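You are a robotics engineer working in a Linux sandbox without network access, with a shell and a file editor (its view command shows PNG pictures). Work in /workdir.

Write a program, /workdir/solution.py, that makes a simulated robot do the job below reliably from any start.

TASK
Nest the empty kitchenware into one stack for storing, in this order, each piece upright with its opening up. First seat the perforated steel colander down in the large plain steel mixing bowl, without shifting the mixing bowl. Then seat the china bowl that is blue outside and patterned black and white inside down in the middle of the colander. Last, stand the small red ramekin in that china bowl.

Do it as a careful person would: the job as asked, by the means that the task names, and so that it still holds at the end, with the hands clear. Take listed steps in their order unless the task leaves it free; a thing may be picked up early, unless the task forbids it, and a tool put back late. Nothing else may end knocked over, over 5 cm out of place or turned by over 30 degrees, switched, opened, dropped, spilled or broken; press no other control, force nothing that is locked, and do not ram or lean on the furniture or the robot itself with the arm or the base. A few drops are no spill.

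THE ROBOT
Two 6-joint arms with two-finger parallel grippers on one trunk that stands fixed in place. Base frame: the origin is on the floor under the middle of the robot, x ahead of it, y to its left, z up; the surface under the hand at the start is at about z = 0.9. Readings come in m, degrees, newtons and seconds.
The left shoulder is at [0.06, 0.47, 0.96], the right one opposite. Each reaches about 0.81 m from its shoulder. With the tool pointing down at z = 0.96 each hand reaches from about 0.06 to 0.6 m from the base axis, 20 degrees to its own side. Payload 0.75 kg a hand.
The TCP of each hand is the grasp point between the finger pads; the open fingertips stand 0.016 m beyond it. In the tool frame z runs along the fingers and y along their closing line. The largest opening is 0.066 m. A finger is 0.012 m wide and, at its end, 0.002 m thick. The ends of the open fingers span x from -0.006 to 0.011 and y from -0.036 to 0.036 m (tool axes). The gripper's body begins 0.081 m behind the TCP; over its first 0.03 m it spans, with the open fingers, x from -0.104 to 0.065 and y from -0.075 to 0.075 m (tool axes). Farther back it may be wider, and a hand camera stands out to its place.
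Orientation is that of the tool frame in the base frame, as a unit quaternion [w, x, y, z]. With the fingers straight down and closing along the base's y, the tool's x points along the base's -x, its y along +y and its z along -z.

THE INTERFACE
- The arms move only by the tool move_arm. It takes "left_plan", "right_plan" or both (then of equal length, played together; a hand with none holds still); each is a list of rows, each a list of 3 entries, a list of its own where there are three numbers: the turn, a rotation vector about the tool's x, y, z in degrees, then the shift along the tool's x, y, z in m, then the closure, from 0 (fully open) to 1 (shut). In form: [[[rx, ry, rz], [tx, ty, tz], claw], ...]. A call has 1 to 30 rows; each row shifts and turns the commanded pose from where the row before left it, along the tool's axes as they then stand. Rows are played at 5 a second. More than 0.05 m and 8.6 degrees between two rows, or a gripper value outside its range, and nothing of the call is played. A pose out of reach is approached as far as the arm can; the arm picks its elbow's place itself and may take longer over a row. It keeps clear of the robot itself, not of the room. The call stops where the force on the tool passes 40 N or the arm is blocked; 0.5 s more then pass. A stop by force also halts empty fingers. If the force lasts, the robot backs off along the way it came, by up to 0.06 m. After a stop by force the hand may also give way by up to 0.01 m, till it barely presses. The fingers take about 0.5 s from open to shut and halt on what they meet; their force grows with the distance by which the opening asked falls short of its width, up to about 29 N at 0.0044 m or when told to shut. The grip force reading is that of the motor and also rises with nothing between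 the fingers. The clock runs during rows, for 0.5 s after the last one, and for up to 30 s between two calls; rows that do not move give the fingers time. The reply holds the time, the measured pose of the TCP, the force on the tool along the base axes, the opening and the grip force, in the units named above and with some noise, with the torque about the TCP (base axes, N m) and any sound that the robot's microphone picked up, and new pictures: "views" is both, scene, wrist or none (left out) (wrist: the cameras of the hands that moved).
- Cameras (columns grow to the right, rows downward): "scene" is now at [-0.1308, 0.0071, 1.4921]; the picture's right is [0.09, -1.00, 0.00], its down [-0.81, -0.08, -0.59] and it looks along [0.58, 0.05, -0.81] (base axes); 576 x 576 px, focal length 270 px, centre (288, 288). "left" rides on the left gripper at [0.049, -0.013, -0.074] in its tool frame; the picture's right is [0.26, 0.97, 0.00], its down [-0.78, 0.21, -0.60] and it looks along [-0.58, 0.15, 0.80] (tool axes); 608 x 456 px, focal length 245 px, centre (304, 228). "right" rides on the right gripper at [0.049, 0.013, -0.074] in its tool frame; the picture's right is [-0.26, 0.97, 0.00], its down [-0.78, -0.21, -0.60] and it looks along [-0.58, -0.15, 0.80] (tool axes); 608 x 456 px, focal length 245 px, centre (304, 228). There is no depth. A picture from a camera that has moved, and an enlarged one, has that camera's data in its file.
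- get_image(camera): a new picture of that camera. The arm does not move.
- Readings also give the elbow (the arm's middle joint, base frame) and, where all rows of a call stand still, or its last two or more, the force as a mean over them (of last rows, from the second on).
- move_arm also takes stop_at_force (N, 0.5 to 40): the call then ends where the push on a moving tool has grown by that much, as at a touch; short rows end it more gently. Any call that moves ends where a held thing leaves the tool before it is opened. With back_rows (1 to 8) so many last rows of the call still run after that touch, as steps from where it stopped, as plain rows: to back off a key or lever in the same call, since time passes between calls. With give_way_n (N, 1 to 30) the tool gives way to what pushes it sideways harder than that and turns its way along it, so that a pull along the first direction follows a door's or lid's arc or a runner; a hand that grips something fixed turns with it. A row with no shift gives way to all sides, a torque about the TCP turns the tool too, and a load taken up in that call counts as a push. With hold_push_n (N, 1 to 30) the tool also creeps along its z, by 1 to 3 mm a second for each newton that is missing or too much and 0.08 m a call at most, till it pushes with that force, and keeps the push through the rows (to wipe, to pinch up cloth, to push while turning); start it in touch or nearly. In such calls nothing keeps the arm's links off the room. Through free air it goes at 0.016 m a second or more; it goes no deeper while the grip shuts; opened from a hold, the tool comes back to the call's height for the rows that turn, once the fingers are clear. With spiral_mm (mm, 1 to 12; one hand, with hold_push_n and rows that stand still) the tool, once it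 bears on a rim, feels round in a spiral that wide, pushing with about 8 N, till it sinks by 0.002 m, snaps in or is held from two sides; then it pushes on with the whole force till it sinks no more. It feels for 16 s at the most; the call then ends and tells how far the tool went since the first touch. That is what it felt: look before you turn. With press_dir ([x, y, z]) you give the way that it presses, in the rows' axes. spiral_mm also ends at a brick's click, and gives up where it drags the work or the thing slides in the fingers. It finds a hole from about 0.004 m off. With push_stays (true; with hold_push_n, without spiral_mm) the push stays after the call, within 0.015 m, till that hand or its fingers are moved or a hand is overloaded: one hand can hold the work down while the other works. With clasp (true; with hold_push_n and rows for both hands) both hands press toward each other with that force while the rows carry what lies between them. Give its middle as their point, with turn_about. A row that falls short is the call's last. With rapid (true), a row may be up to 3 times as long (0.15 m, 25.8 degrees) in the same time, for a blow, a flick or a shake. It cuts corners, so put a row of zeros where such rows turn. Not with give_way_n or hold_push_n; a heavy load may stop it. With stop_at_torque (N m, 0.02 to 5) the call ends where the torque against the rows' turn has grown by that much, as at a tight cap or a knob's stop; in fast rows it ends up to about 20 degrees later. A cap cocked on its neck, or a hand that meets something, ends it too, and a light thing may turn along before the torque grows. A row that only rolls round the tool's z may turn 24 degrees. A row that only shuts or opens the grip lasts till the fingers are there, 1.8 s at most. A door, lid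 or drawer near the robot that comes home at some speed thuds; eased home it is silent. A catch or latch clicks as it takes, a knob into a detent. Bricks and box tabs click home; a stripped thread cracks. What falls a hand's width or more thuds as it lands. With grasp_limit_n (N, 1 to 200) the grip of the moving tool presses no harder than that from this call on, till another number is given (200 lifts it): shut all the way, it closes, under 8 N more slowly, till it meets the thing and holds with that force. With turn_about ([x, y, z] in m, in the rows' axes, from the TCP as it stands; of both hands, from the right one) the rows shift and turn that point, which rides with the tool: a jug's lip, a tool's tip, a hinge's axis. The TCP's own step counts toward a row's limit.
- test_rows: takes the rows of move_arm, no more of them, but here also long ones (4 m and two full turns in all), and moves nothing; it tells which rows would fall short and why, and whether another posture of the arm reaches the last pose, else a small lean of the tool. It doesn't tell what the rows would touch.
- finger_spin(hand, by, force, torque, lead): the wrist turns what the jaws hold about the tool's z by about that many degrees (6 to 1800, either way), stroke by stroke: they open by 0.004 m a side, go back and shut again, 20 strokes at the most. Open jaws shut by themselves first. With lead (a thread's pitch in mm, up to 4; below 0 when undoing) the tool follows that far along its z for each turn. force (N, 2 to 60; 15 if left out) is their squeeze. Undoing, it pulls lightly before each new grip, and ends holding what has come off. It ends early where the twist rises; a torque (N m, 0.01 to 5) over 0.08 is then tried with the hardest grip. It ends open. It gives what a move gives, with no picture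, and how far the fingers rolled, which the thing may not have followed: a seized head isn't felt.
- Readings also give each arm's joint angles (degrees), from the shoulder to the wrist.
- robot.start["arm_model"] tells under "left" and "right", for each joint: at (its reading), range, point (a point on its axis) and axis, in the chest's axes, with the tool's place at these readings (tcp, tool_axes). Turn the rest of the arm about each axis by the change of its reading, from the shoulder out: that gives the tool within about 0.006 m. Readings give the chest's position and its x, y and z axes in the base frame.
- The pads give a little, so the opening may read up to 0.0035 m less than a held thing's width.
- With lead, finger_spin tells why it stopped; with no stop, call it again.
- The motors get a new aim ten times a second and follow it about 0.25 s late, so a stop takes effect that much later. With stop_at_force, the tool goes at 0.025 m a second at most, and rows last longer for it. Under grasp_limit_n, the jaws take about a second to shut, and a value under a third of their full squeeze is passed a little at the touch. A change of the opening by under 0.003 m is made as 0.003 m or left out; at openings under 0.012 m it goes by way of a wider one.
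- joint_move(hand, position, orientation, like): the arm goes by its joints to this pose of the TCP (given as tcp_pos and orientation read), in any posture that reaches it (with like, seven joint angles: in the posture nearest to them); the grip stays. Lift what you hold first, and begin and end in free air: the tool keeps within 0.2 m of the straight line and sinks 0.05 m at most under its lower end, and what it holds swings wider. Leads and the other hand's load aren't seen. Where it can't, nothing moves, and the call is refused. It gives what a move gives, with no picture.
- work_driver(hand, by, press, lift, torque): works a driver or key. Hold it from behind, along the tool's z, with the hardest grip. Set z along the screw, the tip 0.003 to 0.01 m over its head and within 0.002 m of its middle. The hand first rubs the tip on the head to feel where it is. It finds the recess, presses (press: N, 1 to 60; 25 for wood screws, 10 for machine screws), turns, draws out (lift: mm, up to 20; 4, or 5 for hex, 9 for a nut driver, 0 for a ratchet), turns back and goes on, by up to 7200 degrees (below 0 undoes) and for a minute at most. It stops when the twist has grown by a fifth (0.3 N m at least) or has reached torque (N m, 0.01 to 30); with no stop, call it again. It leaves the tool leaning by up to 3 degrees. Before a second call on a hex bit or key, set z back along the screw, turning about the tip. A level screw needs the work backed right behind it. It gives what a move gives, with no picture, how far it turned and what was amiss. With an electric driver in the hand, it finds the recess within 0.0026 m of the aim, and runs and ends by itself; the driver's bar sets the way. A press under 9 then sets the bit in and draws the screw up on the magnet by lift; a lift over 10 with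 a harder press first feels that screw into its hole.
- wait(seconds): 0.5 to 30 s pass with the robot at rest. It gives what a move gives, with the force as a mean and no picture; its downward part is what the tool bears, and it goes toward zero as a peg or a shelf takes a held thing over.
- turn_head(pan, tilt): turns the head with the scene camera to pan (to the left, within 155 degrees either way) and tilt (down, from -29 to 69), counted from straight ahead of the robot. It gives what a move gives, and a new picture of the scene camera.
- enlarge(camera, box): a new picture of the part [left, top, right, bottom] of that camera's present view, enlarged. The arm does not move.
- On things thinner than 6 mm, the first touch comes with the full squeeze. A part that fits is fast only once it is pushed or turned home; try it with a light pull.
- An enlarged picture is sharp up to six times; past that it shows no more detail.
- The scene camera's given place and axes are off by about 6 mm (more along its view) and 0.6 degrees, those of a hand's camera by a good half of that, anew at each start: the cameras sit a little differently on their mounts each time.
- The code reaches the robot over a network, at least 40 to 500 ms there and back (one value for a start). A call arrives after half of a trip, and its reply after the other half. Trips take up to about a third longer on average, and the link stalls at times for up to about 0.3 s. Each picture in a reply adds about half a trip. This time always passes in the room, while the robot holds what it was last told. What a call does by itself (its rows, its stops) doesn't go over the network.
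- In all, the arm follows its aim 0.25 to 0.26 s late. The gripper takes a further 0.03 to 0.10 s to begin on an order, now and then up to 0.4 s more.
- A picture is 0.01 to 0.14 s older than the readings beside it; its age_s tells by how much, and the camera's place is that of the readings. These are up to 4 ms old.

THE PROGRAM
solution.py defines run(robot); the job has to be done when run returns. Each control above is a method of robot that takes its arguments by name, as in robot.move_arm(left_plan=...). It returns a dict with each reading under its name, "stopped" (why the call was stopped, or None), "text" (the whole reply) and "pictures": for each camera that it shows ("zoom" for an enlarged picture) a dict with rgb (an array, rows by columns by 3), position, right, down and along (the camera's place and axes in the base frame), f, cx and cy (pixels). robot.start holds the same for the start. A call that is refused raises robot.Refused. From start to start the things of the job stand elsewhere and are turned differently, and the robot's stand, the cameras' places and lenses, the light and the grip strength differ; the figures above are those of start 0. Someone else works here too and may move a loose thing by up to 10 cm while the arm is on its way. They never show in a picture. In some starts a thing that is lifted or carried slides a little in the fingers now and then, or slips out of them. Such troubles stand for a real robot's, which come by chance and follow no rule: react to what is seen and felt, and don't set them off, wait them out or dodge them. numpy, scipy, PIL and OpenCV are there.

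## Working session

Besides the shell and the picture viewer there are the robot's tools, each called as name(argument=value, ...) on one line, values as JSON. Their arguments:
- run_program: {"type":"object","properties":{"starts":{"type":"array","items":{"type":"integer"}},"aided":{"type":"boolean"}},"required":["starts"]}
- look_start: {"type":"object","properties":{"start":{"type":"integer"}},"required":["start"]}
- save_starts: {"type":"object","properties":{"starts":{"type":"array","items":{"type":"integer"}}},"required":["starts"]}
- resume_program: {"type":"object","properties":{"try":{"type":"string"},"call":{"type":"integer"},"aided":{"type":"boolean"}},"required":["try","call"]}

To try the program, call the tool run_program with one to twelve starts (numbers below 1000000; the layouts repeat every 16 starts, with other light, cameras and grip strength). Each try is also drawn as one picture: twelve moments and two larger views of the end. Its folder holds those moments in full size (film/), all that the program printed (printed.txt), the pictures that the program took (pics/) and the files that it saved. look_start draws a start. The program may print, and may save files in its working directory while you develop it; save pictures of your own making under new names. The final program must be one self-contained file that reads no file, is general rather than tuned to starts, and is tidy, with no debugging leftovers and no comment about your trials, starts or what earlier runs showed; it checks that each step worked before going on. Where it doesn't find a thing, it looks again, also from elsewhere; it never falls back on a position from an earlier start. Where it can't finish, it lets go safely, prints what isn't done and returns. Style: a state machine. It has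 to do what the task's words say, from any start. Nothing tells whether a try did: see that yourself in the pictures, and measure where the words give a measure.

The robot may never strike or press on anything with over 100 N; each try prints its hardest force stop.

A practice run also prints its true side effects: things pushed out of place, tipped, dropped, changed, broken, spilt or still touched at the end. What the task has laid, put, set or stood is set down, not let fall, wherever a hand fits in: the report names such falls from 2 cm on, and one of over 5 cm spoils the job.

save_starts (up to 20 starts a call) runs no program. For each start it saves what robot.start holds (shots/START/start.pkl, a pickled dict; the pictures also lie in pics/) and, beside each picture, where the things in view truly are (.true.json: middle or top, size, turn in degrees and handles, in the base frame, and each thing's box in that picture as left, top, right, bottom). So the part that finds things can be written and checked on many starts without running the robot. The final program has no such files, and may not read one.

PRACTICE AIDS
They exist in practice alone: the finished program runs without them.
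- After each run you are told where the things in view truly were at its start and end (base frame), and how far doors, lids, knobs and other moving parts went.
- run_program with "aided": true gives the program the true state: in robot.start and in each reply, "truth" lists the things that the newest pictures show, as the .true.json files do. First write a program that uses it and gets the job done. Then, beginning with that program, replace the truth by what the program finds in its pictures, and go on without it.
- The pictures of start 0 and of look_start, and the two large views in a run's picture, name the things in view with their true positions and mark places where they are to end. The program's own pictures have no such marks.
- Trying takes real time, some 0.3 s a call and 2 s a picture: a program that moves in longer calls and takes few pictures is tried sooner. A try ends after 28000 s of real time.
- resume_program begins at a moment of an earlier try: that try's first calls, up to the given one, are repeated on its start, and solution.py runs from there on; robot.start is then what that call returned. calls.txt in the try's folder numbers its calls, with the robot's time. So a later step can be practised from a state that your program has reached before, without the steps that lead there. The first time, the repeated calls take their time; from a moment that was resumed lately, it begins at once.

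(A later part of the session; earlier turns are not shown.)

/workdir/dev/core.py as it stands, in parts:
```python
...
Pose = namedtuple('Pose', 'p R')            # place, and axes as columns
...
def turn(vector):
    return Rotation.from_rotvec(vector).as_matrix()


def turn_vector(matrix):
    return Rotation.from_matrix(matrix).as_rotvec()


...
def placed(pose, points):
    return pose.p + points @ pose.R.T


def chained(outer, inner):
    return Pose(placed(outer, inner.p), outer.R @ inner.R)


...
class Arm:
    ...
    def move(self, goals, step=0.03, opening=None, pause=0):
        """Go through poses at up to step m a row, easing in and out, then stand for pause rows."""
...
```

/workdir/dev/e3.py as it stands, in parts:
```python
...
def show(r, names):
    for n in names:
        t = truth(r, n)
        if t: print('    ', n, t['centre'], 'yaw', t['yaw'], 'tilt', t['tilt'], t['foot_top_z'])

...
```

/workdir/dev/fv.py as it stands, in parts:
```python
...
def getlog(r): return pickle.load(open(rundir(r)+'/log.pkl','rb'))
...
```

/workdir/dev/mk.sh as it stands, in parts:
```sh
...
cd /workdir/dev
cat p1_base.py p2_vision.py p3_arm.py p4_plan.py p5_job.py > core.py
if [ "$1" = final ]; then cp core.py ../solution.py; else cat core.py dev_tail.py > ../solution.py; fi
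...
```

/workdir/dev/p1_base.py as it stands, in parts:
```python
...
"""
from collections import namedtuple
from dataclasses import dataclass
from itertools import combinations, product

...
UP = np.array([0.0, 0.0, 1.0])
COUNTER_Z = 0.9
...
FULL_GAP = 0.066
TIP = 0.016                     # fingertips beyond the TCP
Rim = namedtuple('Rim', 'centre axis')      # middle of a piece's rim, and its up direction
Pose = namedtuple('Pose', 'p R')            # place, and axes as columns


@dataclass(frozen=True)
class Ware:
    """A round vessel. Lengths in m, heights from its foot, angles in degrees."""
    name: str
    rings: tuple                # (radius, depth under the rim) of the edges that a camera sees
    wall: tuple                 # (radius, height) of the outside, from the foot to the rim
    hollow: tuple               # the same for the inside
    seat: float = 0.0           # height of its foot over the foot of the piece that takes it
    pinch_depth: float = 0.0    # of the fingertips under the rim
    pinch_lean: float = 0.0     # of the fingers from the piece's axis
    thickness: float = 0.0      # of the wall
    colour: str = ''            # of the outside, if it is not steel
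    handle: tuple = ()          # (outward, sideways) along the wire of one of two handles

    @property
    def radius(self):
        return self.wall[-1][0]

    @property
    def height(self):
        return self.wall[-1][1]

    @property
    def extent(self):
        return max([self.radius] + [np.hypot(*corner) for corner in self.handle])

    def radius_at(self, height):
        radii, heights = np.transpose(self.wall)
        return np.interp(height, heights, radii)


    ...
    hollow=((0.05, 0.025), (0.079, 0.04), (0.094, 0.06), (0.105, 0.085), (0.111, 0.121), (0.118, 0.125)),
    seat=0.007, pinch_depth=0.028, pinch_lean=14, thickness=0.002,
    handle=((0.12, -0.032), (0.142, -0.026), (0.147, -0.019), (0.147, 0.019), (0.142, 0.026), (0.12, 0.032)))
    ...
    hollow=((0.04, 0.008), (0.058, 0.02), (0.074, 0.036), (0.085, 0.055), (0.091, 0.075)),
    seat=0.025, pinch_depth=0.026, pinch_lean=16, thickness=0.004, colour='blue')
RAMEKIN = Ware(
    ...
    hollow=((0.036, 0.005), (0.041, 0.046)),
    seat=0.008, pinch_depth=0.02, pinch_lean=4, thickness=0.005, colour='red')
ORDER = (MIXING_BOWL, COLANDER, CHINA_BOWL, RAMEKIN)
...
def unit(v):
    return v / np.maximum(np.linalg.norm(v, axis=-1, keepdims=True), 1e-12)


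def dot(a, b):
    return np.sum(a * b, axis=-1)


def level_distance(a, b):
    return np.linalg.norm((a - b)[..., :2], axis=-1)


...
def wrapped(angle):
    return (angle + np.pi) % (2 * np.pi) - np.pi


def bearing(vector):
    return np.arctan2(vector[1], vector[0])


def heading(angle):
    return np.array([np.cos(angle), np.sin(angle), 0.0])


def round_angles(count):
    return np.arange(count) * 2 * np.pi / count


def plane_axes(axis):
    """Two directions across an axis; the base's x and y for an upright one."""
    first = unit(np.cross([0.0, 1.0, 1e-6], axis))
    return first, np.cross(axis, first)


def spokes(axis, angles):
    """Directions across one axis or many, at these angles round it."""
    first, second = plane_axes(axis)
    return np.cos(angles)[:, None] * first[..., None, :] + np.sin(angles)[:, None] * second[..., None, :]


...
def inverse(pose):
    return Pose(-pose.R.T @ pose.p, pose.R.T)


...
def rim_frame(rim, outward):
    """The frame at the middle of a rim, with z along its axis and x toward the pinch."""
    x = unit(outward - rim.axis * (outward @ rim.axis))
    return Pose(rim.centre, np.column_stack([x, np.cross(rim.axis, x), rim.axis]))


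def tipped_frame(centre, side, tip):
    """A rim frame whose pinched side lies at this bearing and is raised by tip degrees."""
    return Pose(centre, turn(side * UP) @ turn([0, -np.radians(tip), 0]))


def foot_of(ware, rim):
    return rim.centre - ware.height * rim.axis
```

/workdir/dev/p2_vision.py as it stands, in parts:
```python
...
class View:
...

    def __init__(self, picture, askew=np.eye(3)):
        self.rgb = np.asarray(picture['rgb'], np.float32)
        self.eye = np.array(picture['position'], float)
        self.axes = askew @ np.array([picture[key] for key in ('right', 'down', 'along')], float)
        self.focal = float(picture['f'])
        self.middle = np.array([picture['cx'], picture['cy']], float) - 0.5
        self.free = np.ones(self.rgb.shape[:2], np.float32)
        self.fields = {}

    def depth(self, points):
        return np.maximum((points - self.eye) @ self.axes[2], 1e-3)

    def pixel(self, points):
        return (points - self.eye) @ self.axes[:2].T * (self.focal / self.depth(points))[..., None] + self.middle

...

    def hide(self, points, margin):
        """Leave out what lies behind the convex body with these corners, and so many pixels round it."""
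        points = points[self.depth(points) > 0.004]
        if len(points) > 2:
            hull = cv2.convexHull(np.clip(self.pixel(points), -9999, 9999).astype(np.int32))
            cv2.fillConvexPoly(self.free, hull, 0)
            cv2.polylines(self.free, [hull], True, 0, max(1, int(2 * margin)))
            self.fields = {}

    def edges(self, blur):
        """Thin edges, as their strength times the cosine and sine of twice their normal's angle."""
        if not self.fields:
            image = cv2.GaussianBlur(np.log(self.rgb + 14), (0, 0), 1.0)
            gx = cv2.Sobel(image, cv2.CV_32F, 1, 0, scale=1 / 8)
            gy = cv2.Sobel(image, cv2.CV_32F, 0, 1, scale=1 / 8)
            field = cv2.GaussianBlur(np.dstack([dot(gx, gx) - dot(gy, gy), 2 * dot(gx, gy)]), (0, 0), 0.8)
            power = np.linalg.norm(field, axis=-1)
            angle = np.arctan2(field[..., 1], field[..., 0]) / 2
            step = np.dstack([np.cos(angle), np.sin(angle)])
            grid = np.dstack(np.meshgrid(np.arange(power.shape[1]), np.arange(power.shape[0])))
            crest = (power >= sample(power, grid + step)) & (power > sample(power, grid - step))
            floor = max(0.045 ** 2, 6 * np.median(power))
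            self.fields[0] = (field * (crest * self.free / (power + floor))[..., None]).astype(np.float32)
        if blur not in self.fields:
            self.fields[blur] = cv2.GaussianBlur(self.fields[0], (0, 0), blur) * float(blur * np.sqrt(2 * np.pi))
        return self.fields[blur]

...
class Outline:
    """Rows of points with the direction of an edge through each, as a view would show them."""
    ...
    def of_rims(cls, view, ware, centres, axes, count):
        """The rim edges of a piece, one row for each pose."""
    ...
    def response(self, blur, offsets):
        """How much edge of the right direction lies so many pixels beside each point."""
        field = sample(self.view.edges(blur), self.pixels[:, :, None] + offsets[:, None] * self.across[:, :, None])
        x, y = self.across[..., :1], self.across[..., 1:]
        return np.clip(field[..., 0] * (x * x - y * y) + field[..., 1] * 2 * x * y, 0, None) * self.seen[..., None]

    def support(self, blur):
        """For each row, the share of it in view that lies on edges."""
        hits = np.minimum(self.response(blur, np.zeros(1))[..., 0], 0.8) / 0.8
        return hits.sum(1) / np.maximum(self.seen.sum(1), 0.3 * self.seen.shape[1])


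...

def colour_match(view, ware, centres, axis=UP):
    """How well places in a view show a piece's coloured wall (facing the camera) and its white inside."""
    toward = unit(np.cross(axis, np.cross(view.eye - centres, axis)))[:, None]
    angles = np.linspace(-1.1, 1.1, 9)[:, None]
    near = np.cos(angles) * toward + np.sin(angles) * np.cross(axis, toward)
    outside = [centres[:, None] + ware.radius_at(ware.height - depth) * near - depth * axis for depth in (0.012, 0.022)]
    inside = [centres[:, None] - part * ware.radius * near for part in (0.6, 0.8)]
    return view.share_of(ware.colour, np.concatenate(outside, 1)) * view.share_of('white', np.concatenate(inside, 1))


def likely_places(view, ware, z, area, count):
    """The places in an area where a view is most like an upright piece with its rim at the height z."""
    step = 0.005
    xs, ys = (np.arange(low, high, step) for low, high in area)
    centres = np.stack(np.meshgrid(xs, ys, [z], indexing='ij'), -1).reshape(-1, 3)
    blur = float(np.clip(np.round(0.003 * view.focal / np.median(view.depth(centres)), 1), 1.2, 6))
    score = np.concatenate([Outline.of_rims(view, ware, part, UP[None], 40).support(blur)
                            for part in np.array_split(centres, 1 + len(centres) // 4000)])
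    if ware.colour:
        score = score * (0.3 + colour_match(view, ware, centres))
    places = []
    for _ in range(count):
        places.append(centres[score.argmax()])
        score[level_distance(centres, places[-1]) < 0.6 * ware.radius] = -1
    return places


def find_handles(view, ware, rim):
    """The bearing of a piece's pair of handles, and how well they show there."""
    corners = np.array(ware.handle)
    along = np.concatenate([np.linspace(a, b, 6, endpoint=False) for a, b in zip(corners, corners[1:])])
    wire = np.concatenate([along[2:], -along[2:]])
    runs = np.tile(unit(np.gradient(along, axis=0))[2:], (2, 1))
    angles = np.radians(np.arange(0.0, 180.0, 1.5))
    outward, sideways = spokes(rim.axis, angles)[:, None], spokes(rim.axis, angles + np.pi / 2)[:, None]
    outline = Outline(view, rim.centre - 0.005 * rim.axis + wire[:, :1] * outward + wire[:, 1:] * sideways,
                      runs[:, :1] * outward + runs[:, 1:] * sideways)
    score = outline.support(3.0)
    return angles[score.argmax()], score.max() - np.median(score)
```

```bash
cd /workdir/dev && cat > t11.py <<'E'
from fv import *
np.set_printoptions(precision=2,sign=' ',floatmode='fixed')
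def analyse(r):
    L=getlog(r)['log']; S=L[0]; out=[]
    def pose(d,h):
        w,x,y,z=d[h+'_orientation']; return Pose(np.array(d[h+'_tcp_pos']),Rotation.from_quat([x,y,z,w]).as_matrix())
    def fk(h,q):
        m=S['arm_model'][h]; T=Pose(np.zeros(3),np.eye(3)); J=[]
        for a,p,ax,qq in zip(m['at'],m['point'],m['axis'],q):
            p=np.array(p); ax=np.array(ax); J.append((placed(T,p),T.R@ax))
            R=turn(ax*np.radians(qq-a)); T=chained(T,Pose(p-R@p,R))
        E=chained(T,Pose(np.array(m['tcp']),np.array(m['tool_axes']).T))
        return E,np.array([np.r_[np.cross(a,E.p-p),a] for p,a in J]).T[:,[0,1,3,4,5,6]]
    def ik(h,q,p0,goal):
        q=np.array(q,float); E0,_=fk(h,q); off=p0.p-E0.p
        for _ in range(8):
            E,J=fk(h,q); e=np.r_[goal.p-off-E.p,turn_vector(goal.R@E.R.T)]
            q[[0,1,3,4,5,6]]+=np.degrees(np.linalg.solve(J.T@J+1e-6*np.eye(6),J.T@e))
        return q,off,np.degrees(turn_vector(p0.R@E0.R.T))
    aim={h:pose(L[0],h) for h in('left','right')}; last={h:np.array(L[0][h+'_joint angles']) for h in aim}
    for d in L[1:]:
        if d['call']!='move_arm': continue
        for h in aim:
            if h+'_plan' in d['kw']:
                aims=[aim[h]]
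                for rv,t,c in d['kw'][h+'_plan']: aims.append(chained(aims[-1],Pose(np.array(t),turn(np.radians(rv)))))
                aim[h]=aims[-1]
                p=pose(d,h); q=np.array(d[h+'_joint angles']); qc,off,ro=ik(h,q,p,aim[h]); qb,_,_=ik(h,q,p,aims[max(0,len(aims)-5)])
                i=[0,1,3,4,5,6]
                out.append((d['n'],h,(qc-q)[i],(q-last[h])[i],(qc-qb)[i],d[h+'_finger_gap'],off,ro,q[i],p)); last[h]=q
                if d['stopped']: aim[h]=p
    return out
if __name__=='__main__':
    for r in sys.argv[1:]:
        for n,h,e,dq,dl,gap,off,ro,q,p in analyse(r):
            print('%2d'%n,h[0],'e',e,'moved',''.join('+' if x>.15 else '-' if x<-.15 else '0' for x in dq),'last',''.join('+' if x>.15 else '-' if x<-.15 else '0' for x in dl),'held' if gap<.01 else '    ',np.round(off*1000-[0,0,960],1),ro)
E
python3 t11.py 5_2 5_0
```

```text
 9 l e [ 0.09 -0.15  0.43 -0.05 -0.28  0.32] moved +-+0-+ last +++--+      [-0.30  0.00 -0.10] [ 0.01  0.08  0.02]
11 l e [ 0.04  0.38  0.42 -0.08 -0.30  0.42] moved -++--0 last -++0-0      [ 0.10  0.00 -0.40] [-0.01 -0.07  0.04]
12 l e [-0.03  0.30  0.56  0.03 -0.45  0.27] moved 0++0-0 last 00+0-0      [-0.20  0.10  0.20] [-0.09  0.03  0.07]
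13 l e [-0.03  0.31  0.35  0.03  0.45  0.18] moved 00+0-0 last 000000 held [ 0.10 -0.00 -0.30] [-0.05 -0.02  0.06]
15 l e [-0.07  0.19 -0.67  0.24 -0.21  0.09] moved -+-++- last 0+-0+0 held [-0.10 -0.10  0.00] [ 0.08 -0.02  0.00]
18 l e [-0.23 -0.59 -0.24  0.46 -0.46  0.20] moved ++--++ last ++--++ held [-0.10  0.10  0.10] [-0.04 -0.02  0.00]
21 l e [-0.14 -1.17  0.13  0.26 -0.52  0.14] moved +-+--+ last 0++--+ held [-0.50  0.00  0.20] [ 0.08  0.05 -0.05]
23 l e [-0.40 -2.82  0.14  0.56 -0.49 -0.42] moved 0-++-- last --++-- held [-0.20  0.30 -0.50] [ 0.05  0.15  0.02]
25 l e [-0.27 -2.25  0.01  0.71 -0.27 -0.61] moved --+0-0 last --++-0 held [-0.40  0.30  0.10] [ 0.07 -0.03  0.00]
26 l e [-0.05 -1.97 -0.57  0.66 -0.05 -0.43] moved 00-0+0 last ++-0++ held [-0.20  0.10 -0.30] [ 0.06  0.06 -0.04]
27 l e [-0.08 -1.99 -0.59  0.75  0.09 -0.46] moved 0000-0 last 000000      [ 0.30  0.30  0.00] [ 0.02  0.05  0.09]
28 l e [-0.21 -1.70 -0.76  0.35  0.31 -0.06] moved +0--+0 last ++--++      [-0.40 -0.40  0.10] [-0.05 -0.03 -0.04]
29 l e [-0.33 -0.19 -1.04  0.36  0.36 -0.23] moved +0-0+- last 0+-0+-      [ 0.10 -0.10 -0.00] [ 0.01  0.03 -0.05]
30 l e [ 0.16 -0.87 -0.01 -0.20  0.32  0.21] moved --+++- last --+-+-      [ 0.20  0.10 -0.20] [-0.03  0.02  0.00]
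34 r e [-0.63  0.32  0.42  0.48 -0.34 -0.89] moved +-+--+ last 0++0-0      [-0.30  0.00 -0.10] [-0.00  0.04  0.10]
36 r e [-0.16  0.63  0.10  0.23  0.08 -0.50] moved +++--+ last 0++0-0      [ 0.10  0.20  0.20] [-0.00 -0.03  0.06]
37 r e [-0.20  0.56  0.09  0.75  0.16 -1.34] moved 000-0+ last 000000 held [-0.10  0.20  0.20] [-0.03  0.07 -0.05]
39 r e [-0.24  0.06 -0.98  0.38 -0.07 -0.13] moved ---++- last 0+-0+0 held [-0.30  0.10 -0.20] [-0.06  0.07 -0.03]
42 r e [-0.10 -0.13 -1.39  0.46 -0.30 -0.05] moved ++-++- last ++-+0- held [ 0.10 -0.10 -0.20] [-0.07 -0.06 -0.04]
45 r e [-0.08 -0.05 -1.32  0.35  0.22  0.07] moved ++--++ last ++--++ held [-0.30  0.10 -0.50] [ 0.01  0.05  0.03]
47 r e [ 0.08 -0.32 -1.08  0.25  0.09  0.26] moved 0+--++ last 0+--++ held [ 0.00  0.30 -0.10] [-0.07  0.03  0.07]
49 r e [-0.08 -1.16  0.87  0.87 -0.98 -0.42] moved -++++- last --++-- held [-0.20  0.20 -0.20] [-0.07 -0.05 -0.05]
50 r e [-0.01 -1.98  1.04  0.86 -0.93 -0.45] moved 00+0-0 last 0-+0-0 held [ 0.20  0.30 -0.40] [-0.07 -0.02  0.07]
51 r e [ 0.15 -1.72  0.31  0.74 -0.46 -0.19] moved 00+0-- last 000000      [ 0.30 -0.40 -0.70] [-0.07  0.04 -0.05]
52 r e [-0.10  4.51 -9.71  0.53  4.69  0.04] moved 0+--+- last 0+--+0      [-0.00  0.10  0.50] [ 0.07 -0.05  0.02]
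53 r e [-0.14 -2.57  0.53  0.55 -0.18  0.17] moved 0-+0-0 last 0-+0-0      [ 0.30  0.00 -0.30] [-0.01  0.03 -0.10]
54 r e [ 0.23 -0.54  0.07 -0.20  0.11  0.07] moved --+++- last --+-+-      [-0.10  0.20  0.30] [ 0.04 -0.01  0.09]
58 r e [ 0.02 -0.01 -0.43  0.08 -0.35  0.17] moved ++---+ last 0+-0-0      [-0.00  0.20  0.30] [-0.01 -0.15 -0.02]
60 r e [-0.00  0.35 -1.02  0.09  0.33  0.17] moved 0+-+-0 last 0+-000      [-0.20  0.30 -0.90] [-0.05  0.07  0.00]
61 r e [-0.02  0.02 -0.69  0.05  0.02  0.16] moved 0+-0+0 last 000000 held [-0.00 -0.50  0.00] [ 0.04  0.06 -0.01]
63 r e [-0.22 -2.91  0.27  0.37 -0.44 -0.07] moved 0---+0 last 0--0+0 held [-0.10  0.00 -0.20] [-0.04 -0.05  0.10]
66 r e [-0.21 -1.63  1.99  0.61 -1.86 -0.10] moved +++--- last +++0-- held [-0.20  0.30  0.60] [ 0.05 -0.10  0.06]
69 r e [-0.25 -0.53  0.28  0.60 -0.48  0.09] moved -++++- last -+-++- held [ 0.00  0.20 -0.10] [ 0.00 -0.06  0.06]
71 r e [-0.23 -0.87  0.44  0.40 -0.83 -0.06] moved -+-++- last 0+-0+- held [-0.30  0.50 -0.30] [ 0.09 -0.02  0.12]
73 r e [-0.17 -0.32 -0.68  0.38 -0.24  0.21] moved -+-++0 last -+-++0 held [ 0.20 -0.10 -0.10] [ 0.01  0.00 -0.06]
74 r e [-0.18 -0.59 -0.86  0.28  0.11  0.09] moved 00+0-0 last 000000      [ 0.40  0.30 -0.10] [ 0.04 -0.04  0.04]
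75 r e [-0.05  3.09 -6.79  0.34  3.04  0.21] moved 0+--+0 last 0+-0+0      [ 0.20  0.10 -0.20] [ 0.05 -0.01 -0.00]
76 r e [-0.26 -2.54  0.43  0.45 -0.45 -0.03] moved 0-+0+0 last 0-+0+0      [-0.20  0.50 -0.30] [ 0.05  0.01  0.08]
77 r e [-0.23 -1.13  0.64 -0.10  0.04  0.02] moved --+-+- last --+-+-      [-0.10  0.50  0.20] [ 0.02  0.01  0.06]
 9 l e [-0.16 -0.23  0.05  0.06 -0.12 -0.01] moved +-+0-+ last +-+--+      [-0.10 -0.10 -0.20] [ 0.02 -0.09 -0.05]
11 l e [-0.03  0.49  0.30 -0.01  0.04  0.02] moved +++--+ last -++0-0      [-0.10  0.20 -0.10] [-0.01 -0.00  0.01]
12 l e [ 0.09  0.37  0.34 -0.07  0.02  0.09] moved 0++0-0 last 00+0-0      [-0.10  0.30  0.00] [-0.08 -0.02 -0.06]
13 l e [-0.15  0.32  0.26  0.54  0.04 -0.56] moved +00-0+ last 000000 held [ 0.00  0.10 -0.00] [ 0.11 -0.03  0.05]
15 l e [-0.60  0.34 -0.70  0.54 -0.14 -0.59] moved -+-++- last 0+-0+0 held [ 0.00 -0.20  0.10] [ 0.03  0.05 -0.02]
18 l e [-0.56 -0.01 -1.05  1.01 -0.15 -0.42] moved ++---- last ++-++- held [-0.30 -0.20 -0.30] [ 0.08  0.00 -0.03]
21 l e [-0.31 -0.28  0.36  0.52 -0.60 -0.22] moved 0++--+ last 0++--+ held [ 0.10 -0.20  0.40] [ 0.04 -0.04 -0.02]
23 l e [-0.60 -0.97  0.57  1.04 -0.87 -0.59] moved 00++-- last --++-- held [ 0.10  0.10 -0.30] [ 0.05  0.11  0.09]
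25 l e [-0.24 -1.15  0.35  1.00 -0.19 -0.77] moved -0++-+ last 00++-0 held [ 0.00 -0.20  0.20] [-0.01 -0.06 -0.10]
26 l e [ 0.02 -1.41  0.10  1.00  0.21 -0.98] moved 00000+ last +-00++ held [-0.20  0.00 -0.10] [-0.00 -0.07  0.05]
27 l e [ 0.05 -1.38  0.05  0.89  0.34 -1.05] moved 000000 last 000000      [-0.20  0.30 -0.20] [ 0.11  0.02  0.04]
28 l e [-0.23 -1.56 -1.22  0.42  0.69  0.02] moved +---+0 last 0---++      [ 0.30  0.20 -0.10] [ 0.08  0.02  0.04]
29 l e [-0.25 -0.44 -0.05  0.55 -0.31 -0.16] moved 00-0+0 last 0+-0+0      [ 0.20  0.00 -0.10] [ 0.06 -0.15 -0.08]
30 l e [-0.62 -1.32  0.14 -0.11  0.32 -0.67] moved --+++- last ----+-      [-0.30 -0.00 -0.10] [-0.02  0.06 -0.02]
34 r e [-0.12  0.43  0.27  0.44 -0.30 -0.12] moved +-+--+ last 0++0-0      [ 0.30  0.00  0.40] [ 0.20 -0.02 -0.11]
36 r e [ 0.17  0.74 -0.24  0.61  0.07 -0.14] moved -+++-- last +++0-0      [-0.20 -0.10 -0.20] [-0.07  0.06 -0.03]
37 r e [ 0.06  0.38 -0.40  0.51  0.18 -0.09] moved ++000+ last +0-0++      [-0.30  0.40  0.20] [ 0.02  0.07  0.04]
38 r e [ 0.12  0.33 -0.33  0.86  0.25 -0.90] moved 000-0+ last 000000 held [ 0.20 -0.10 -0.20] [-0.02 -0.05 -0.04]
40 r e [-0.27  0.17 -1.02  0.23  0.05 -0.13] moved +---++ last 0+-0+0 held [ 0.00  0.40  0.00] [-0.00 -0.04  0.02]
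43 r e [-0.07 -0.52 -1.44  0.55  0.21  0.03] moved ++-+++ last ++--++ held [-0.10  0.20 -0.30] [ 0.02  0.12  0.06]
46 r e [ 0.09 -0.04 -2.01  0.36  0.86  0.54] moved +++-++ last ++--++ held [ 0.10 -0.40 -0.30] [-0.12 -0.05  0.04]
48 r e [ 0.03 -1.54 -0.81  0.37  0.04  0.48] moved +0+--+ last +-+--+ held [ 0.40 -0.30 -0.10] [ 0.03 -0.07 -0.03]
50 r e [-0.01 -0.90 -0.08  0.51 -0.40  0.24] moved +0+--+ last +++--+ held [ 0.10 -0.10  0.20] [-0.02  0.08 -0.04]
51 r e [ 0.02 -0.73 -0.21  0.60 -0.44 -0.10] moved 00+0-+ last 00+0-0 held [ 0.10 -0.50  0.30] [ 0.07  0.01 -0.13]
52 r e [-0.07 -0.88  0.00  0.60 -0.41  0.01] moved 0000-0 last 000000      [ 0.40 -0.10  0.50] [ 0.06 -0.10 -0.13]
53 r e [-0.07  0.39 -1.70  0.18  0.81 -0.14] moved ++--+0 last ++--+0      [-0.30  0.40 -0.40] [-0.07  0.01 -0.00]
54 r e [-0.32 -2.85  0.41  0.68 -0.46 -0.25] moved +---+0 last 0--0+-      [ 0.40  0.20 -0.20] [ 0.09  0.04 -0.04]
55 r e [-0.58 -0.86 -0.04  0.10 -0.26 -0.71] moved --+++- last --+-+-      [-0.20 -0.00  0.30] [-0.00 -0.01 -0.06]
59 r e [-0.20 -0.42  0.50  0.34 -0.38 -0.07] moved ++---+ last 0++0-0      [ 0.10 -0.60  0.30] [-0.11  0.04  0.01]
61 r e [-0.07  0.33 -0.22  0.47  0.14 -0.13] moved -+++-- last 0++0-0      [ 0.00  0.10  0.20] [ 0.04  0.02  0.05]
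62 r e [ 0.14  0.21 -0.08  0.46  0.12  0.05] moved 0++0-0 last +++0-+      [ 0.30  0.10  0.90] [-0.01 -0.07 -0.09]
63 r e [ 0.10  0.07 -0.31  0.25  0.28  0.12] moved 0+0+00 last 000000 held [ 0.20 -0.50 -0.30] [-0.04  0.01 -0.01]
65 r e [ 0.13 -2.34 -0.68  0.06  0.23  0.31] moved +---++ last 00-0+0 held [ 0.00 -0.30  0.10] [-0.03  0.04 -0.07]
68 r e [ 0.06 -0.24 -1.11  0.57  0.06 -0.03] moved +++--+ last ++---+ held [-0.40  0.30  0.20] [-0.02 -0.07  0.05]
71 r e [-0.29  0.08 -1.36  0.90  0.53  0.44] moved 0+++++ last -+++++ held [ 0.00  0.40 -0.00] [-0.02  0.04  0.03]
73 r e [-0.05  0.53 -2.87  0.43  1.17  0.29] moved ++--++ last ++--++ held [-0.30  0.20 -0.10] [-0.04 -0.11  0.02]
75 r e [ 0.10  0.44 -2.82  0.27  1.26  0.21] moved ++--++ last ++--+0 held [ 0.10  0.10 -0.70] [-0.00 -0.03 -0.04]
76 r e [-0.01 -0.03 -1.46  0.57  0.57  0.24] moved 0+--+0 last 000000      [ 0.00  0.20 -0.00] [ 0.05  0.01 -0.01]
77 r e [  0.38   5.02 -13.23  -0.29   7.78  -1.33] moved ++--+- last ++--+-      [ 0.20 -0.10  0.40] [ 0.01  0.02  0.00]
78 r e [ 0.30  0.58 -7.28 -0.20  5.21 -0.79] moved +-+0-+ last +-+0+0      [ 0.00  0.10  0.00] [-0.01  0.06 -0.02]
79 r e [ 1.04 -0.10 -3.96 -0.60  3.29  0.80] moved --+++- last ----+-      [ 0.10 -0.10  0.10] [-0.02  0.05 -0.03]
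```

```bash
cd /workdir/dev && mkdir -p old1 && cp p*.py dev_tail.py old1/ && python3 - <<'E'
s=open('p1_base.py').read()
s=s.replace('''from collections import namedtuple
''','''from collections import namedtuple
from copy import copy
''')
s=s.replace('''Pose = namedtuple('Pose', 'p R')            # place, and axes as columns
''','''Pose = namedtuple('Pose', 'p R')            # place, and axes as columns
Standing = namedtuple('Standing', 'ware rim')
UNMOVED = Pose(np.zeros(3), np.eye(3))
''')
s=s.replace('''    pinch_lean: float = 0.0     # of the fingers from the piece's axis
''','''    pinch_lean: float = 0.0     # of the fingers from the piece's axis, with the wall
    pinch_skew: float = 0.0     # the same along the rim, which lets the arm reach farther
''')
s=s.replace("seat=0.008, pinch_depth=0.02, pinch_lean=4,","seat=0.007, pinch_depth=0.018, pinch_lean=4, pinch_skew=18,")
s=s.replace("seat=0.007, pinch_depth=0.028","seat=0.009, pinch_depth=0.028")
s=s.replace("seat=0.025, pinch_depth=0.026","seat=0.023, pinch_depth=0.026")
s+='''

def rim_points(ware, rim):
    return rim.centre + ware.extent * spokes(rim.axis, round_angles(24))


def ware_points(ware):
    """Points all over the outside of a piece, in its rim frame."""
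    heights = np.unique(np.r_[np.arange(0, ware.height, 0.005), np.array(ware.wall)[:, 1]])
    rings = ware.radius_at(heights)[:, None, None] * spokes(UP, round_angles(36))
    return (rings + (heights - ware.height)[:, None, None] * UP).reshape(-1, 3)
'''
open('p1_base.py','w').write(s)

s=open('p2_vision.py').read()
s=s.replace('''    def __init__(self, picture, askew=np.eye(3)):''','''    def __init__(self, picture):''')
s=s.replace('''askew @ np.array([picture[key]''','''np.array([picture[key]''')
s=s.replace('''    def depth(self, points):''','''    def move(self, motion):
        self.eye, self.axes = placed(motion, self.eye), self.axes @ motion.R.T

    def depth(self, points):''')
a=s.index('    def hide(self'); b=s.index('    def edges(self')
s=s[:a]+'''    def cover(self, points, margin):
        """The part of the picture behind the convex body with these corners, and margin (m) round it."""
        covered = np.zeros_like(self.free)
        points = points[self.depth(points) > 0.004]
        if len(points) > 2:
            hull = cv2.convexHull(np.clip(self.pixel(points), -9999, 9999).astype(np.int32))
            cv2.fillConvexPoly(covered, hull, 1)
            cv2.polylines(covered, [hull], True, 1, 1 + int(2 * margin * self.focal / self.depth(points).max()))
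        return covered

    def hide(self, covered):
        self.free, self.fields = self.free * (1 - covered), {}

    def past(self, ware, rim):
        """This view without what a piece hides."""
        view = copy(self)
        view.hide(self.cover(placed(rim_frame(rim, self.eye - rim.centre), ware_points(ware)), 0.002))
        return view

    def into(self, ware, rim):
        """This view without the near wall of a piece, for a look at what is in it."""
        frame, points = rim_frame(rim, self.eye - rim.centre), ware_points(ware)
        opening = rim.centre + (ware.radius - 0.005) * spokes(rim.axis, round_angles(72))
        view = copy(self)
        view.hide(self.cover(placed(frame, points[points[:, 0] > 0]), 0.002) * (1 - self.cover(opening, 0)))
        return view

'''+s[b:]
a=s.index('    def support(self, blur)'); b=s.index('def colour_match')
s=s[:a]+'''    def hits(self, blur):
        """For each row, how many of its points lie on edges."""
        return np.minimum(self.response(blur, np.zeros(1))[..., 0] / 0.8, 1).sum(1)


def support(outlines, blur, least=0.3):
    """For each row of the outlines, the share of it in view that lies on edges; least is the share due in view."""
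    seen = np.concatenate([outline.seen for outline in outlines], 1)
    return sum(outline.hits(blur) for outline in outlines) / np.maximum(seen.sum(1), least * seen.shape[1])


def fit_rim(views, ware, guess, shift, tilt, least=0.3):
    """The pose that lays a piece's rim best on the edges of these views, or None if it doesn't show.

    shift (m; one figure, or one for each axis) and tilt (degrees) tell how far off the guess may be.
    """
    spread = np.r_[np.broadcast_to(shift, 3), np.radians([tilt, tilt])]
    first, second = plane_axes(guess.axis)
    state = np.random.default_rng(0).normal(size=(150, 5)) * spread
    state[0] = 0
    offsets = np.arange(-3.0, 4.0)

    def poses():
        return guess.centre + state[:, :3], unit(guess.axis + state[:, 3:4] * first + state[:, 4:] * second)

    for blur, rounds, count, keep in ((6, 3, 48, 0.7), (3, 4, 48, 0.4), (1.6, 5, 96, 0.3), (1.0, 5, 180, 0)):
        for _ in range(rounds):
            centres, axes = poses()
            stiffness, force = np.diag(spread ** -2), -(state / spread ** 2)[..., None]
            for view in views:
                outline = Outline.of_rims(view, ware, centres, axes, count)
                pull = outline.response(blur, offsets * blur) ** 2 * np.exp(-offsets ** 2 / 6)
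                total = pull.sum(-1) + 1e-9
                miss = pull @ offsets / total * blur * outline.metres
                weight = np.minimum(total, 1) / (blur * outline.metres + 1e-6) ** 2 * 24 / count
                lever = outline.points - centres[:, None]
                rise = dot(outline.normals, axes[:, None])
                slopes = np.dstack([outline.normals, -rise * (lever @ first), -rise * (lever @ second)])
                weighted = (slopes * weight[..., None]).transpose(0, 2, 1)
                stiffness, force = stiffness + weighted @ slopes, force + weighted @ miss[..., None]
            state = state + np.linalg.solve(stiffness, force)[..., 0]
        scores = support([Outline.of_rims(view, ware, *poses(), count) for view in views], max(blur * 0.7, 1.2), least)
        order = np.argsort(0.004 * np.sum((state / spread) ** 2, 1) - scores)[:max(1, int(keep * len(state)))]
        state = state[order]
    centres, axes = poses()
    return judged(ware, Rim(centres[0], axes[0]), scores[order[0]])


def judged(ware, rim, score):
    return rim if score > (0.5 if ware.colour else 0.33) else None


'''+s[b:]
s=s.replace('''np.concatenate([Outline.of_rims(view, ware, part, UP[None], 40).support(blur)
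''','''np.concatenate([support([Outline.of_rims(view, ware, part, UP[None], 40)], blur)
''')
s=s.replace("score = outline.support(3.0)","score = support([outline], 3.0)")
open('p2_vision.py','w').write(s)
E
cat > p3_arm.py <<'E'


# ---------------------------------------------------------------- the arms

EMPTY_GAP = 0.0007              # shut fingers that read less hold nothing


def box(xs, ys, zs):
    return np.array(list(product(xs, ys, zs)), float)


def fingers(gap):
    """Corners of the two wedge-shaped fingers in the tool frame."""
    corners = np.concatenate([box((-0.004, 0.009), (0, 0.002), (TIP,)),
                              box((-0.028, 0.028), (0.005, 0.026), (-0.052,)),
                              box((-0.02, 0.02), (0.007, 0.026), (-0.08,))]) + [0, gap / 2, 0]
    return corners, corners * [1, -1, 1]


GRIPPER_BODY = (box((-0.021, 0.021), (-0.077, 0.077), (-0.079, -0.107)),        # rail
                box((0.02, 0.064), (-0.025, 0.025), (-0.074, -0.1)),            # hand camera
                box((-0.124, -0.04), (-0.025, 0.025), (-0.096, -0.145)),        # bracket opposite it
                box((-0.04, 0.04), (-0.035, 0.035), (-0.107, -0.22)))           # wrist


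def hand_points(gap):
    """Points all over the gripper, in the tool frame."""
    points = [np.linspace(a, b, 25 if max(a[2], b[2]) > 0 else 7)
              for part in fingers(gap) + GRIPPER_BODY for a, b in combinations(part, 2)]
    points = np.unique(np.concatenate(points).round(4), axis=0)
    return points[np.unique((points / [0.006, 0.002, 0.003]).round(), axis=0, return_index=True)[1]]


def backed(pose, distance):
    """The pose drawn back along the fingers."""
    return Pose(pose.p - distance * pose.R[:, 2], pose.R)


class Setback(Exception):
    """A step did not work."""


class Arm:
    """One arm: what it reaches, what it last read, and moves through poses of the TCP."""

    def __init__(self, robot, hand):
        self.robot, self.hand = robot, hand
        self.sign = 1 if hand == 'left' else -1
        model = robot.start['arm_model'][hand]
        shoulder, elbow, wrist = (np.array(model['point'][joint]) for joint in (1, 3, 5))
        self.shoulder = robot.start['chest position'] + shoulder @ np.array(robot.start['chest axes'])
        self.span = np.linalg.norm(elbow - shoulder) + np.linalg.norm(wrist - elbow) - 0.02
        self.hand_length = np.linalg.norm(model['tcp'] - wrist)
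        self.rest = Pose(self.shoulder + [0.24, 0, 0.2], np.diag([-1.0, 1.0, -1.0]))
        self.read(robot.start)
        self.aim = self.pose            # the commanded pose
        self.opening = FULL_GAP         # the commanded gap

    def read(self, reply):
        w, x, y, z = reply[self.hand + '_orientation']
        self.pose = Pose(np.array(reply[self.hand + '_tcp_pos']), Rotation.from_quat([x, y, z, w]).as_matrix())
        self.elbow = np.array(reply[self.hand + '_elbow'])
        self.gap = reply[self.hand + '_finger_gap']

    @property
    def holding(self):
        return self.opening == 0 and self.gap > EMPTY_GAP

    def wrist(self, pose):
        return pose.p - self.hand_length * pose.R[:, 2]

    def overreach(self, pose):
        """By how much a pose is too far away; below zero if it is within reach."""
        return np.linalg.norm(self.wrist(pose) - self.shoulder) - self.span

    def crowds_shoulder(self, pose):
        rail = placed(pose, GRIPPER_BODY[0])
        return level_distance(rail, self.shoulder).min() < 0.11 and rail[:, 2].min() < self.shoulder[2] + 0.15

    def leant(self, pose, pivot):
        """The pose, turned about a point so that the wrist comes toward the shoulder, until it is within reach."""
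        step = turn(np.radians(1.0) * heading(bearing(self.shoulder - pivot) + np.pi / 2))
        for _ in range(50):
            if self.overreach(pose) <= 0:
                break
            pose = Pose(pivot + step @ (pose.p - pivot), step @ pose.R)
        return pose

    def lookout(self, target):
        """A pose on this arm's side from which the hand camera looks down on a place."""
        inward = heading(bearing(self.shoulder - target))
        distance = np.clip(level_distance(self.shoulder, target) - 0.2, 0.1, 0.36)
        for height in np.arange(1.36, 1.2, -0.01):
            pitch = min(np.arctan2(height - target[2], distance) + np.radians(22), np.radians(100))
            along, sideways = -np.cos(pitch) * inward - np.sin(pitch) * UP, np.cross(inward, UP)
            axes = np.column_stack([np.cross(sideways, along), sideways, along])
            pose = Pose(target + distance * inward + (height - target[2]) * UP + axes @ [-0.05, 0, 0.075], axes)
            if self.overreach(pose) < -0.01:
                break
        return pose

    def parts(self):
        """The gripper and the forearm as convex bodies."""
        forearm = np.concatenate([joint + box(*[(-0.035, 0.035)] * 3) for joint in (self.wrist(self.pose), self.elbow)])
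        return [placed(self.pose, part) for part in fingers(self.gap) + GRIPPER_BODY] + [forearm]

    def row(self, goal):
        step = chained(inverse(self.aim), goal)
        self.aim = goal
        return [np.degrees(turn_vector(step.R)).tolist(), step.p.tolist(), 1 - self.opening / FULL_GAP]

    def play(self, poses):
        """Command these poses, one a row."""
        for first in range(0, len(poses), 30):
            before = self.aim
            try:
                reply = self.robot.move_arm(**{self.hand + '_plan': [self.row(p) for p in poses[first:first + 30]]})
            except self.robot.Refused as refusal:
                self.aim = before
                raise Setback(f'a move was refused: {refusal}')
            self.read(reply)
            if reply['stopped']:
                self.aim = self.pose
                raise Setback(f'a move was stopped: {reply["stopped"]}')

    def travel(self, goals, step=0.03):
        """Go through poses at up to step m a row, easing in and out."""
        path = [self.aim] + goals
        turns = [turn_vector(a.R.T @ b.R) for a, b in zip(path, path[1:])]
        marks = np.cumsum([0] + [max(np.linalg.norm(b.p - a.p) / step,
                                     np.degrees(np.linalg.norm(spin)) / min(7.0, 300 * step), 1e-6)
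                                 for a, b, spin in zip(path, path[1:], turns)])
        speeds = np.ones(int(np.ceil(marks[-1])) + 1)
        speeds[[0, -1]] = 0.5
        poses = []
        for mark in np.cumsum(speeds) / speeds.sum() * marks[-1]:
            leg = min(np.searchsorted(marks, mark), len(goals)) - 1
            part = (mark - marks[leg]) / (marks[leg + 1] - marks[leg])
            a, b = path[leg], path[leg + 1]
            poses.append(Pose(a.p + part * (b.p - a.p), a.R @ turn(part * turns[leg])))
        self.play(poses + poses[-1:])

    def steer(self, goals, step):
        """Travel with the command as far beyond each goal as the soft arm now trails it."""
        lead, twist = np.clip(self.aim.p - self.pose.p, -0.035, 0.035), self.aim.R @ self.pose.R.T
        self.travel([Pose(goal.p + lead, twist @ goal.R) for goal in goals], step)

    def set_gap(self, opening):
        self.opening = opening
        self.play([self.aim] * 5)

    def park(self):
        if np.linalg.norm(self.aim.p - self.rest.p) > 0.01:
            self.travel([self.rest], 0.04)
E
cat > p4_plan.py <<'E'


# ---------------------------------------------------------------- planning

APPROACH_GAP = 0.046
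RELEASE_GAP = 0.014
HOVER = 0.045                   # fingertips over the rim for the look before a pinch
CLEARANCE = 0.04                # of what is carried, over the stack

Pinch = namedtuple('Pinch', 'arm outward grip cost')      # grip: the tool's pose in the rim frame
Seating = namedtuple('Seating', 'frame side drop cost')


def headroom(points, things, margin):
    """How far points could sink before one comes within margin (sideways) of these pieces or the counter."""
    room = points[:, 2].min() - COUNTER_Z
    for ware, rim in things:
        offsets = points - rim.centre
        height = offsets @ rim.axis
        distance = np.sqrt(np.maximum(dot(offsets, offsets) - height ** 2, 0))
        over = distance < ware.extent + margin
        if over.any():
            inside = np.interp(distance[over] + margin, *np.transpose(ware.hollow))
            room = min(room, np.min(height[over] + ware.height - inside))
    return room


def top_of(things):
    return max(rim_points(*thing)[:, 2].max() for thing in things)


def seat_in(taker, ware):
    """The rim of a piece that is seated in another."""
    return Rim(foot_of(*taker) + ware.seat * taker.rim.axis + ware.height * UP, UP)


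def nominal_grip(arm, ware, lean_in=0.0):
    """The tool in the rim frame when it pinches the wall, leaning so many more degrees than the wall does."""
    half = ware.pinch_depth / 2
    on_wall = np.array([ware.radius_at(ware.height - half) - ware.thickness / 2, 0, -half])
    upright = np.column_stack([[0, arm.sign, 0], [arm.sign, 0, 0], -UP])
    axes = (turn([0, np.radians(ware.pinch_lean + lean_in), 0])
            @ turn([np.radians(arm.sign * ware.pinch_skew), 0, 0]) @ upright)
    return Pose(on_wall + (half - TIP) * axes[:, 2], axes)


def plan_pinch(arm, ware, rim, handles, others):
    """The most natural pinch on a piece that this arm reaches clear of the handles and the other pieces."""
    home = bearing(arm.shoulder - rim.centre)
    points = hand_points(APPROACH_GAP)
    for off, lean in sorted(product(range(-75, 76, 5), range(0, 40, 3)), key=lambda c: abs(c[0]) + 6 * c[1]):
        side = home + np.radians(off)
        if handles is not None and abs(wrapped(2 * (side - handles))) / 2 < np.radians(36):
            continue
        grip = nominal_grip(arm, ware, lean)
        pose = chained(rim_frame(rim, heading(side)), grip)
        way_in = [pose, backed(pose, 0.035), backed(pose, ware.pinch_depth + HOVER)]
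        if max(map(arm.overreach, way_in)) > 0 or arm.crowds_shoulder(pose):
            continue
        if min(headroom(placed(step, points), others, 0.006) for step in way_in) > 0.005:
            return Pinch(arm, heading(side), grip, abs(off) + 6 * lean)
    return None


def plan_seating(arm, ware, grip, read_grip, stack, side=None):
    """The lowest, most central and level pose for a held piece at which the fingers can open inside the stack.

    grip is the true pose of the tool in the rim frame, read_grip the one by the arm's readings;
    side is the bearing of the pinch, if that is settled.
    """
    foot = foot_of(ware, seat_in(stack[-1], ware))
    home = bearing(arm.shoulder - foot)
    body, hand = ware_points(ware), placed(grip, hand_points(RELEASE_GAP))
    if side is None:
        choices = product(home + np.radians(np.arange(-70, 71, 10)), range(-24, 13, 3), (0.0,))
    else:
        choices = product((side,), range(-24, 13), (-0.004, -0.002, 0.0, 0.002))
    seatings = []
    for side, tip, off in choices:
        axes = turn(side * UP) @ turn([0, -np.radians(tip), 0])
        frame = Pose(foot + off * heading(side) + ware.height * axes[:, 2], axes)
        touch = -headroom(placed(frame, body), stack, 0.0)
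        rise = max(touch, 0.005 - headroom(placed(frame, hand), stack, 0.003))
        frame = Pose(frame.p + rise * UP, axes)
        over = arm.overreach(chained(frame, read_grip))
        cost = (rise + (rise - touch) + abs(off) + 0.0002 * abs(tip) + 0.001 * abs(wrapped(side - home))
                + 0.05 * max(0, over + 0.03) + 5 * max(0, over))
        seatings.append(Seating(frame, side, rise - touch + max(0, over), cost))
    return min(seatings, key=lambda seating: seating.cost)


def carrying(arm, ware, grip, frame):
    """The tool's pose for a held piece in this rim frame, tipped as much more as the arm needs to reach it."""
    return arm.leant(chained(frame, grip), frame.p - ware.height / 2 * frame.R[:, 2])


def passing_over(arm, ware, grip, place, side, top):
    """The tool's pose that holds a piece over a place, with the piece and the hand clear of the height top."""
    points = np.concatenate([placed(inverse(grip), ware_points(ware)), hand_points(0)])
    frame = Pose(np.r_[place[:2], top + CLEARANCE + ware.height], turn(side * UP))
    for _ in range(3):
        pose = carrying(arm, ware, grip, frame)
        frame = Pose(frame.p + (top + CLEARANCE - placed(pose, points)[:, 2].min()) * UP, frame.R)
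    return pose


def swing_over(arm, ware, grip, place, side, top):
    """Poses that carry a held piece to a place, on an arc round the shoulder."""
    start = chained(arm.pose, inverse(grip))
    a, b = start.p - ware.height / 2 * start.R[:, 2] - arm.shoulder, place - arm.shoulder
    first_side = bearing(start.R[:, 0])
    poses = []
    for part in np.linspace(0, 1, 9)[1:]:
        angle = bearing(a) + part * wrapped(bearing(b) - bearing(a))
        distance = np.hypot(*a[:2]) + part * (np.hypot(*b[:2]) - np.hypot(*a[:2]))
        poses.append(passing_over(arm, ware, grip, arm.shoulder + distance * heading(angle),
                                  first_side + part * wrapped(side - first_side), top))
    return poses
E
python3 - <<'E'
s=open('/workdir/dev/p1_base.py').read()
a=s.index('def tipped_frame'); b=s.index('def foot_of')
s=s[:a]+s[b:]
open('/workdir/dev/p1_base.py','w').write(s)
E
```

```text
(no output)
```

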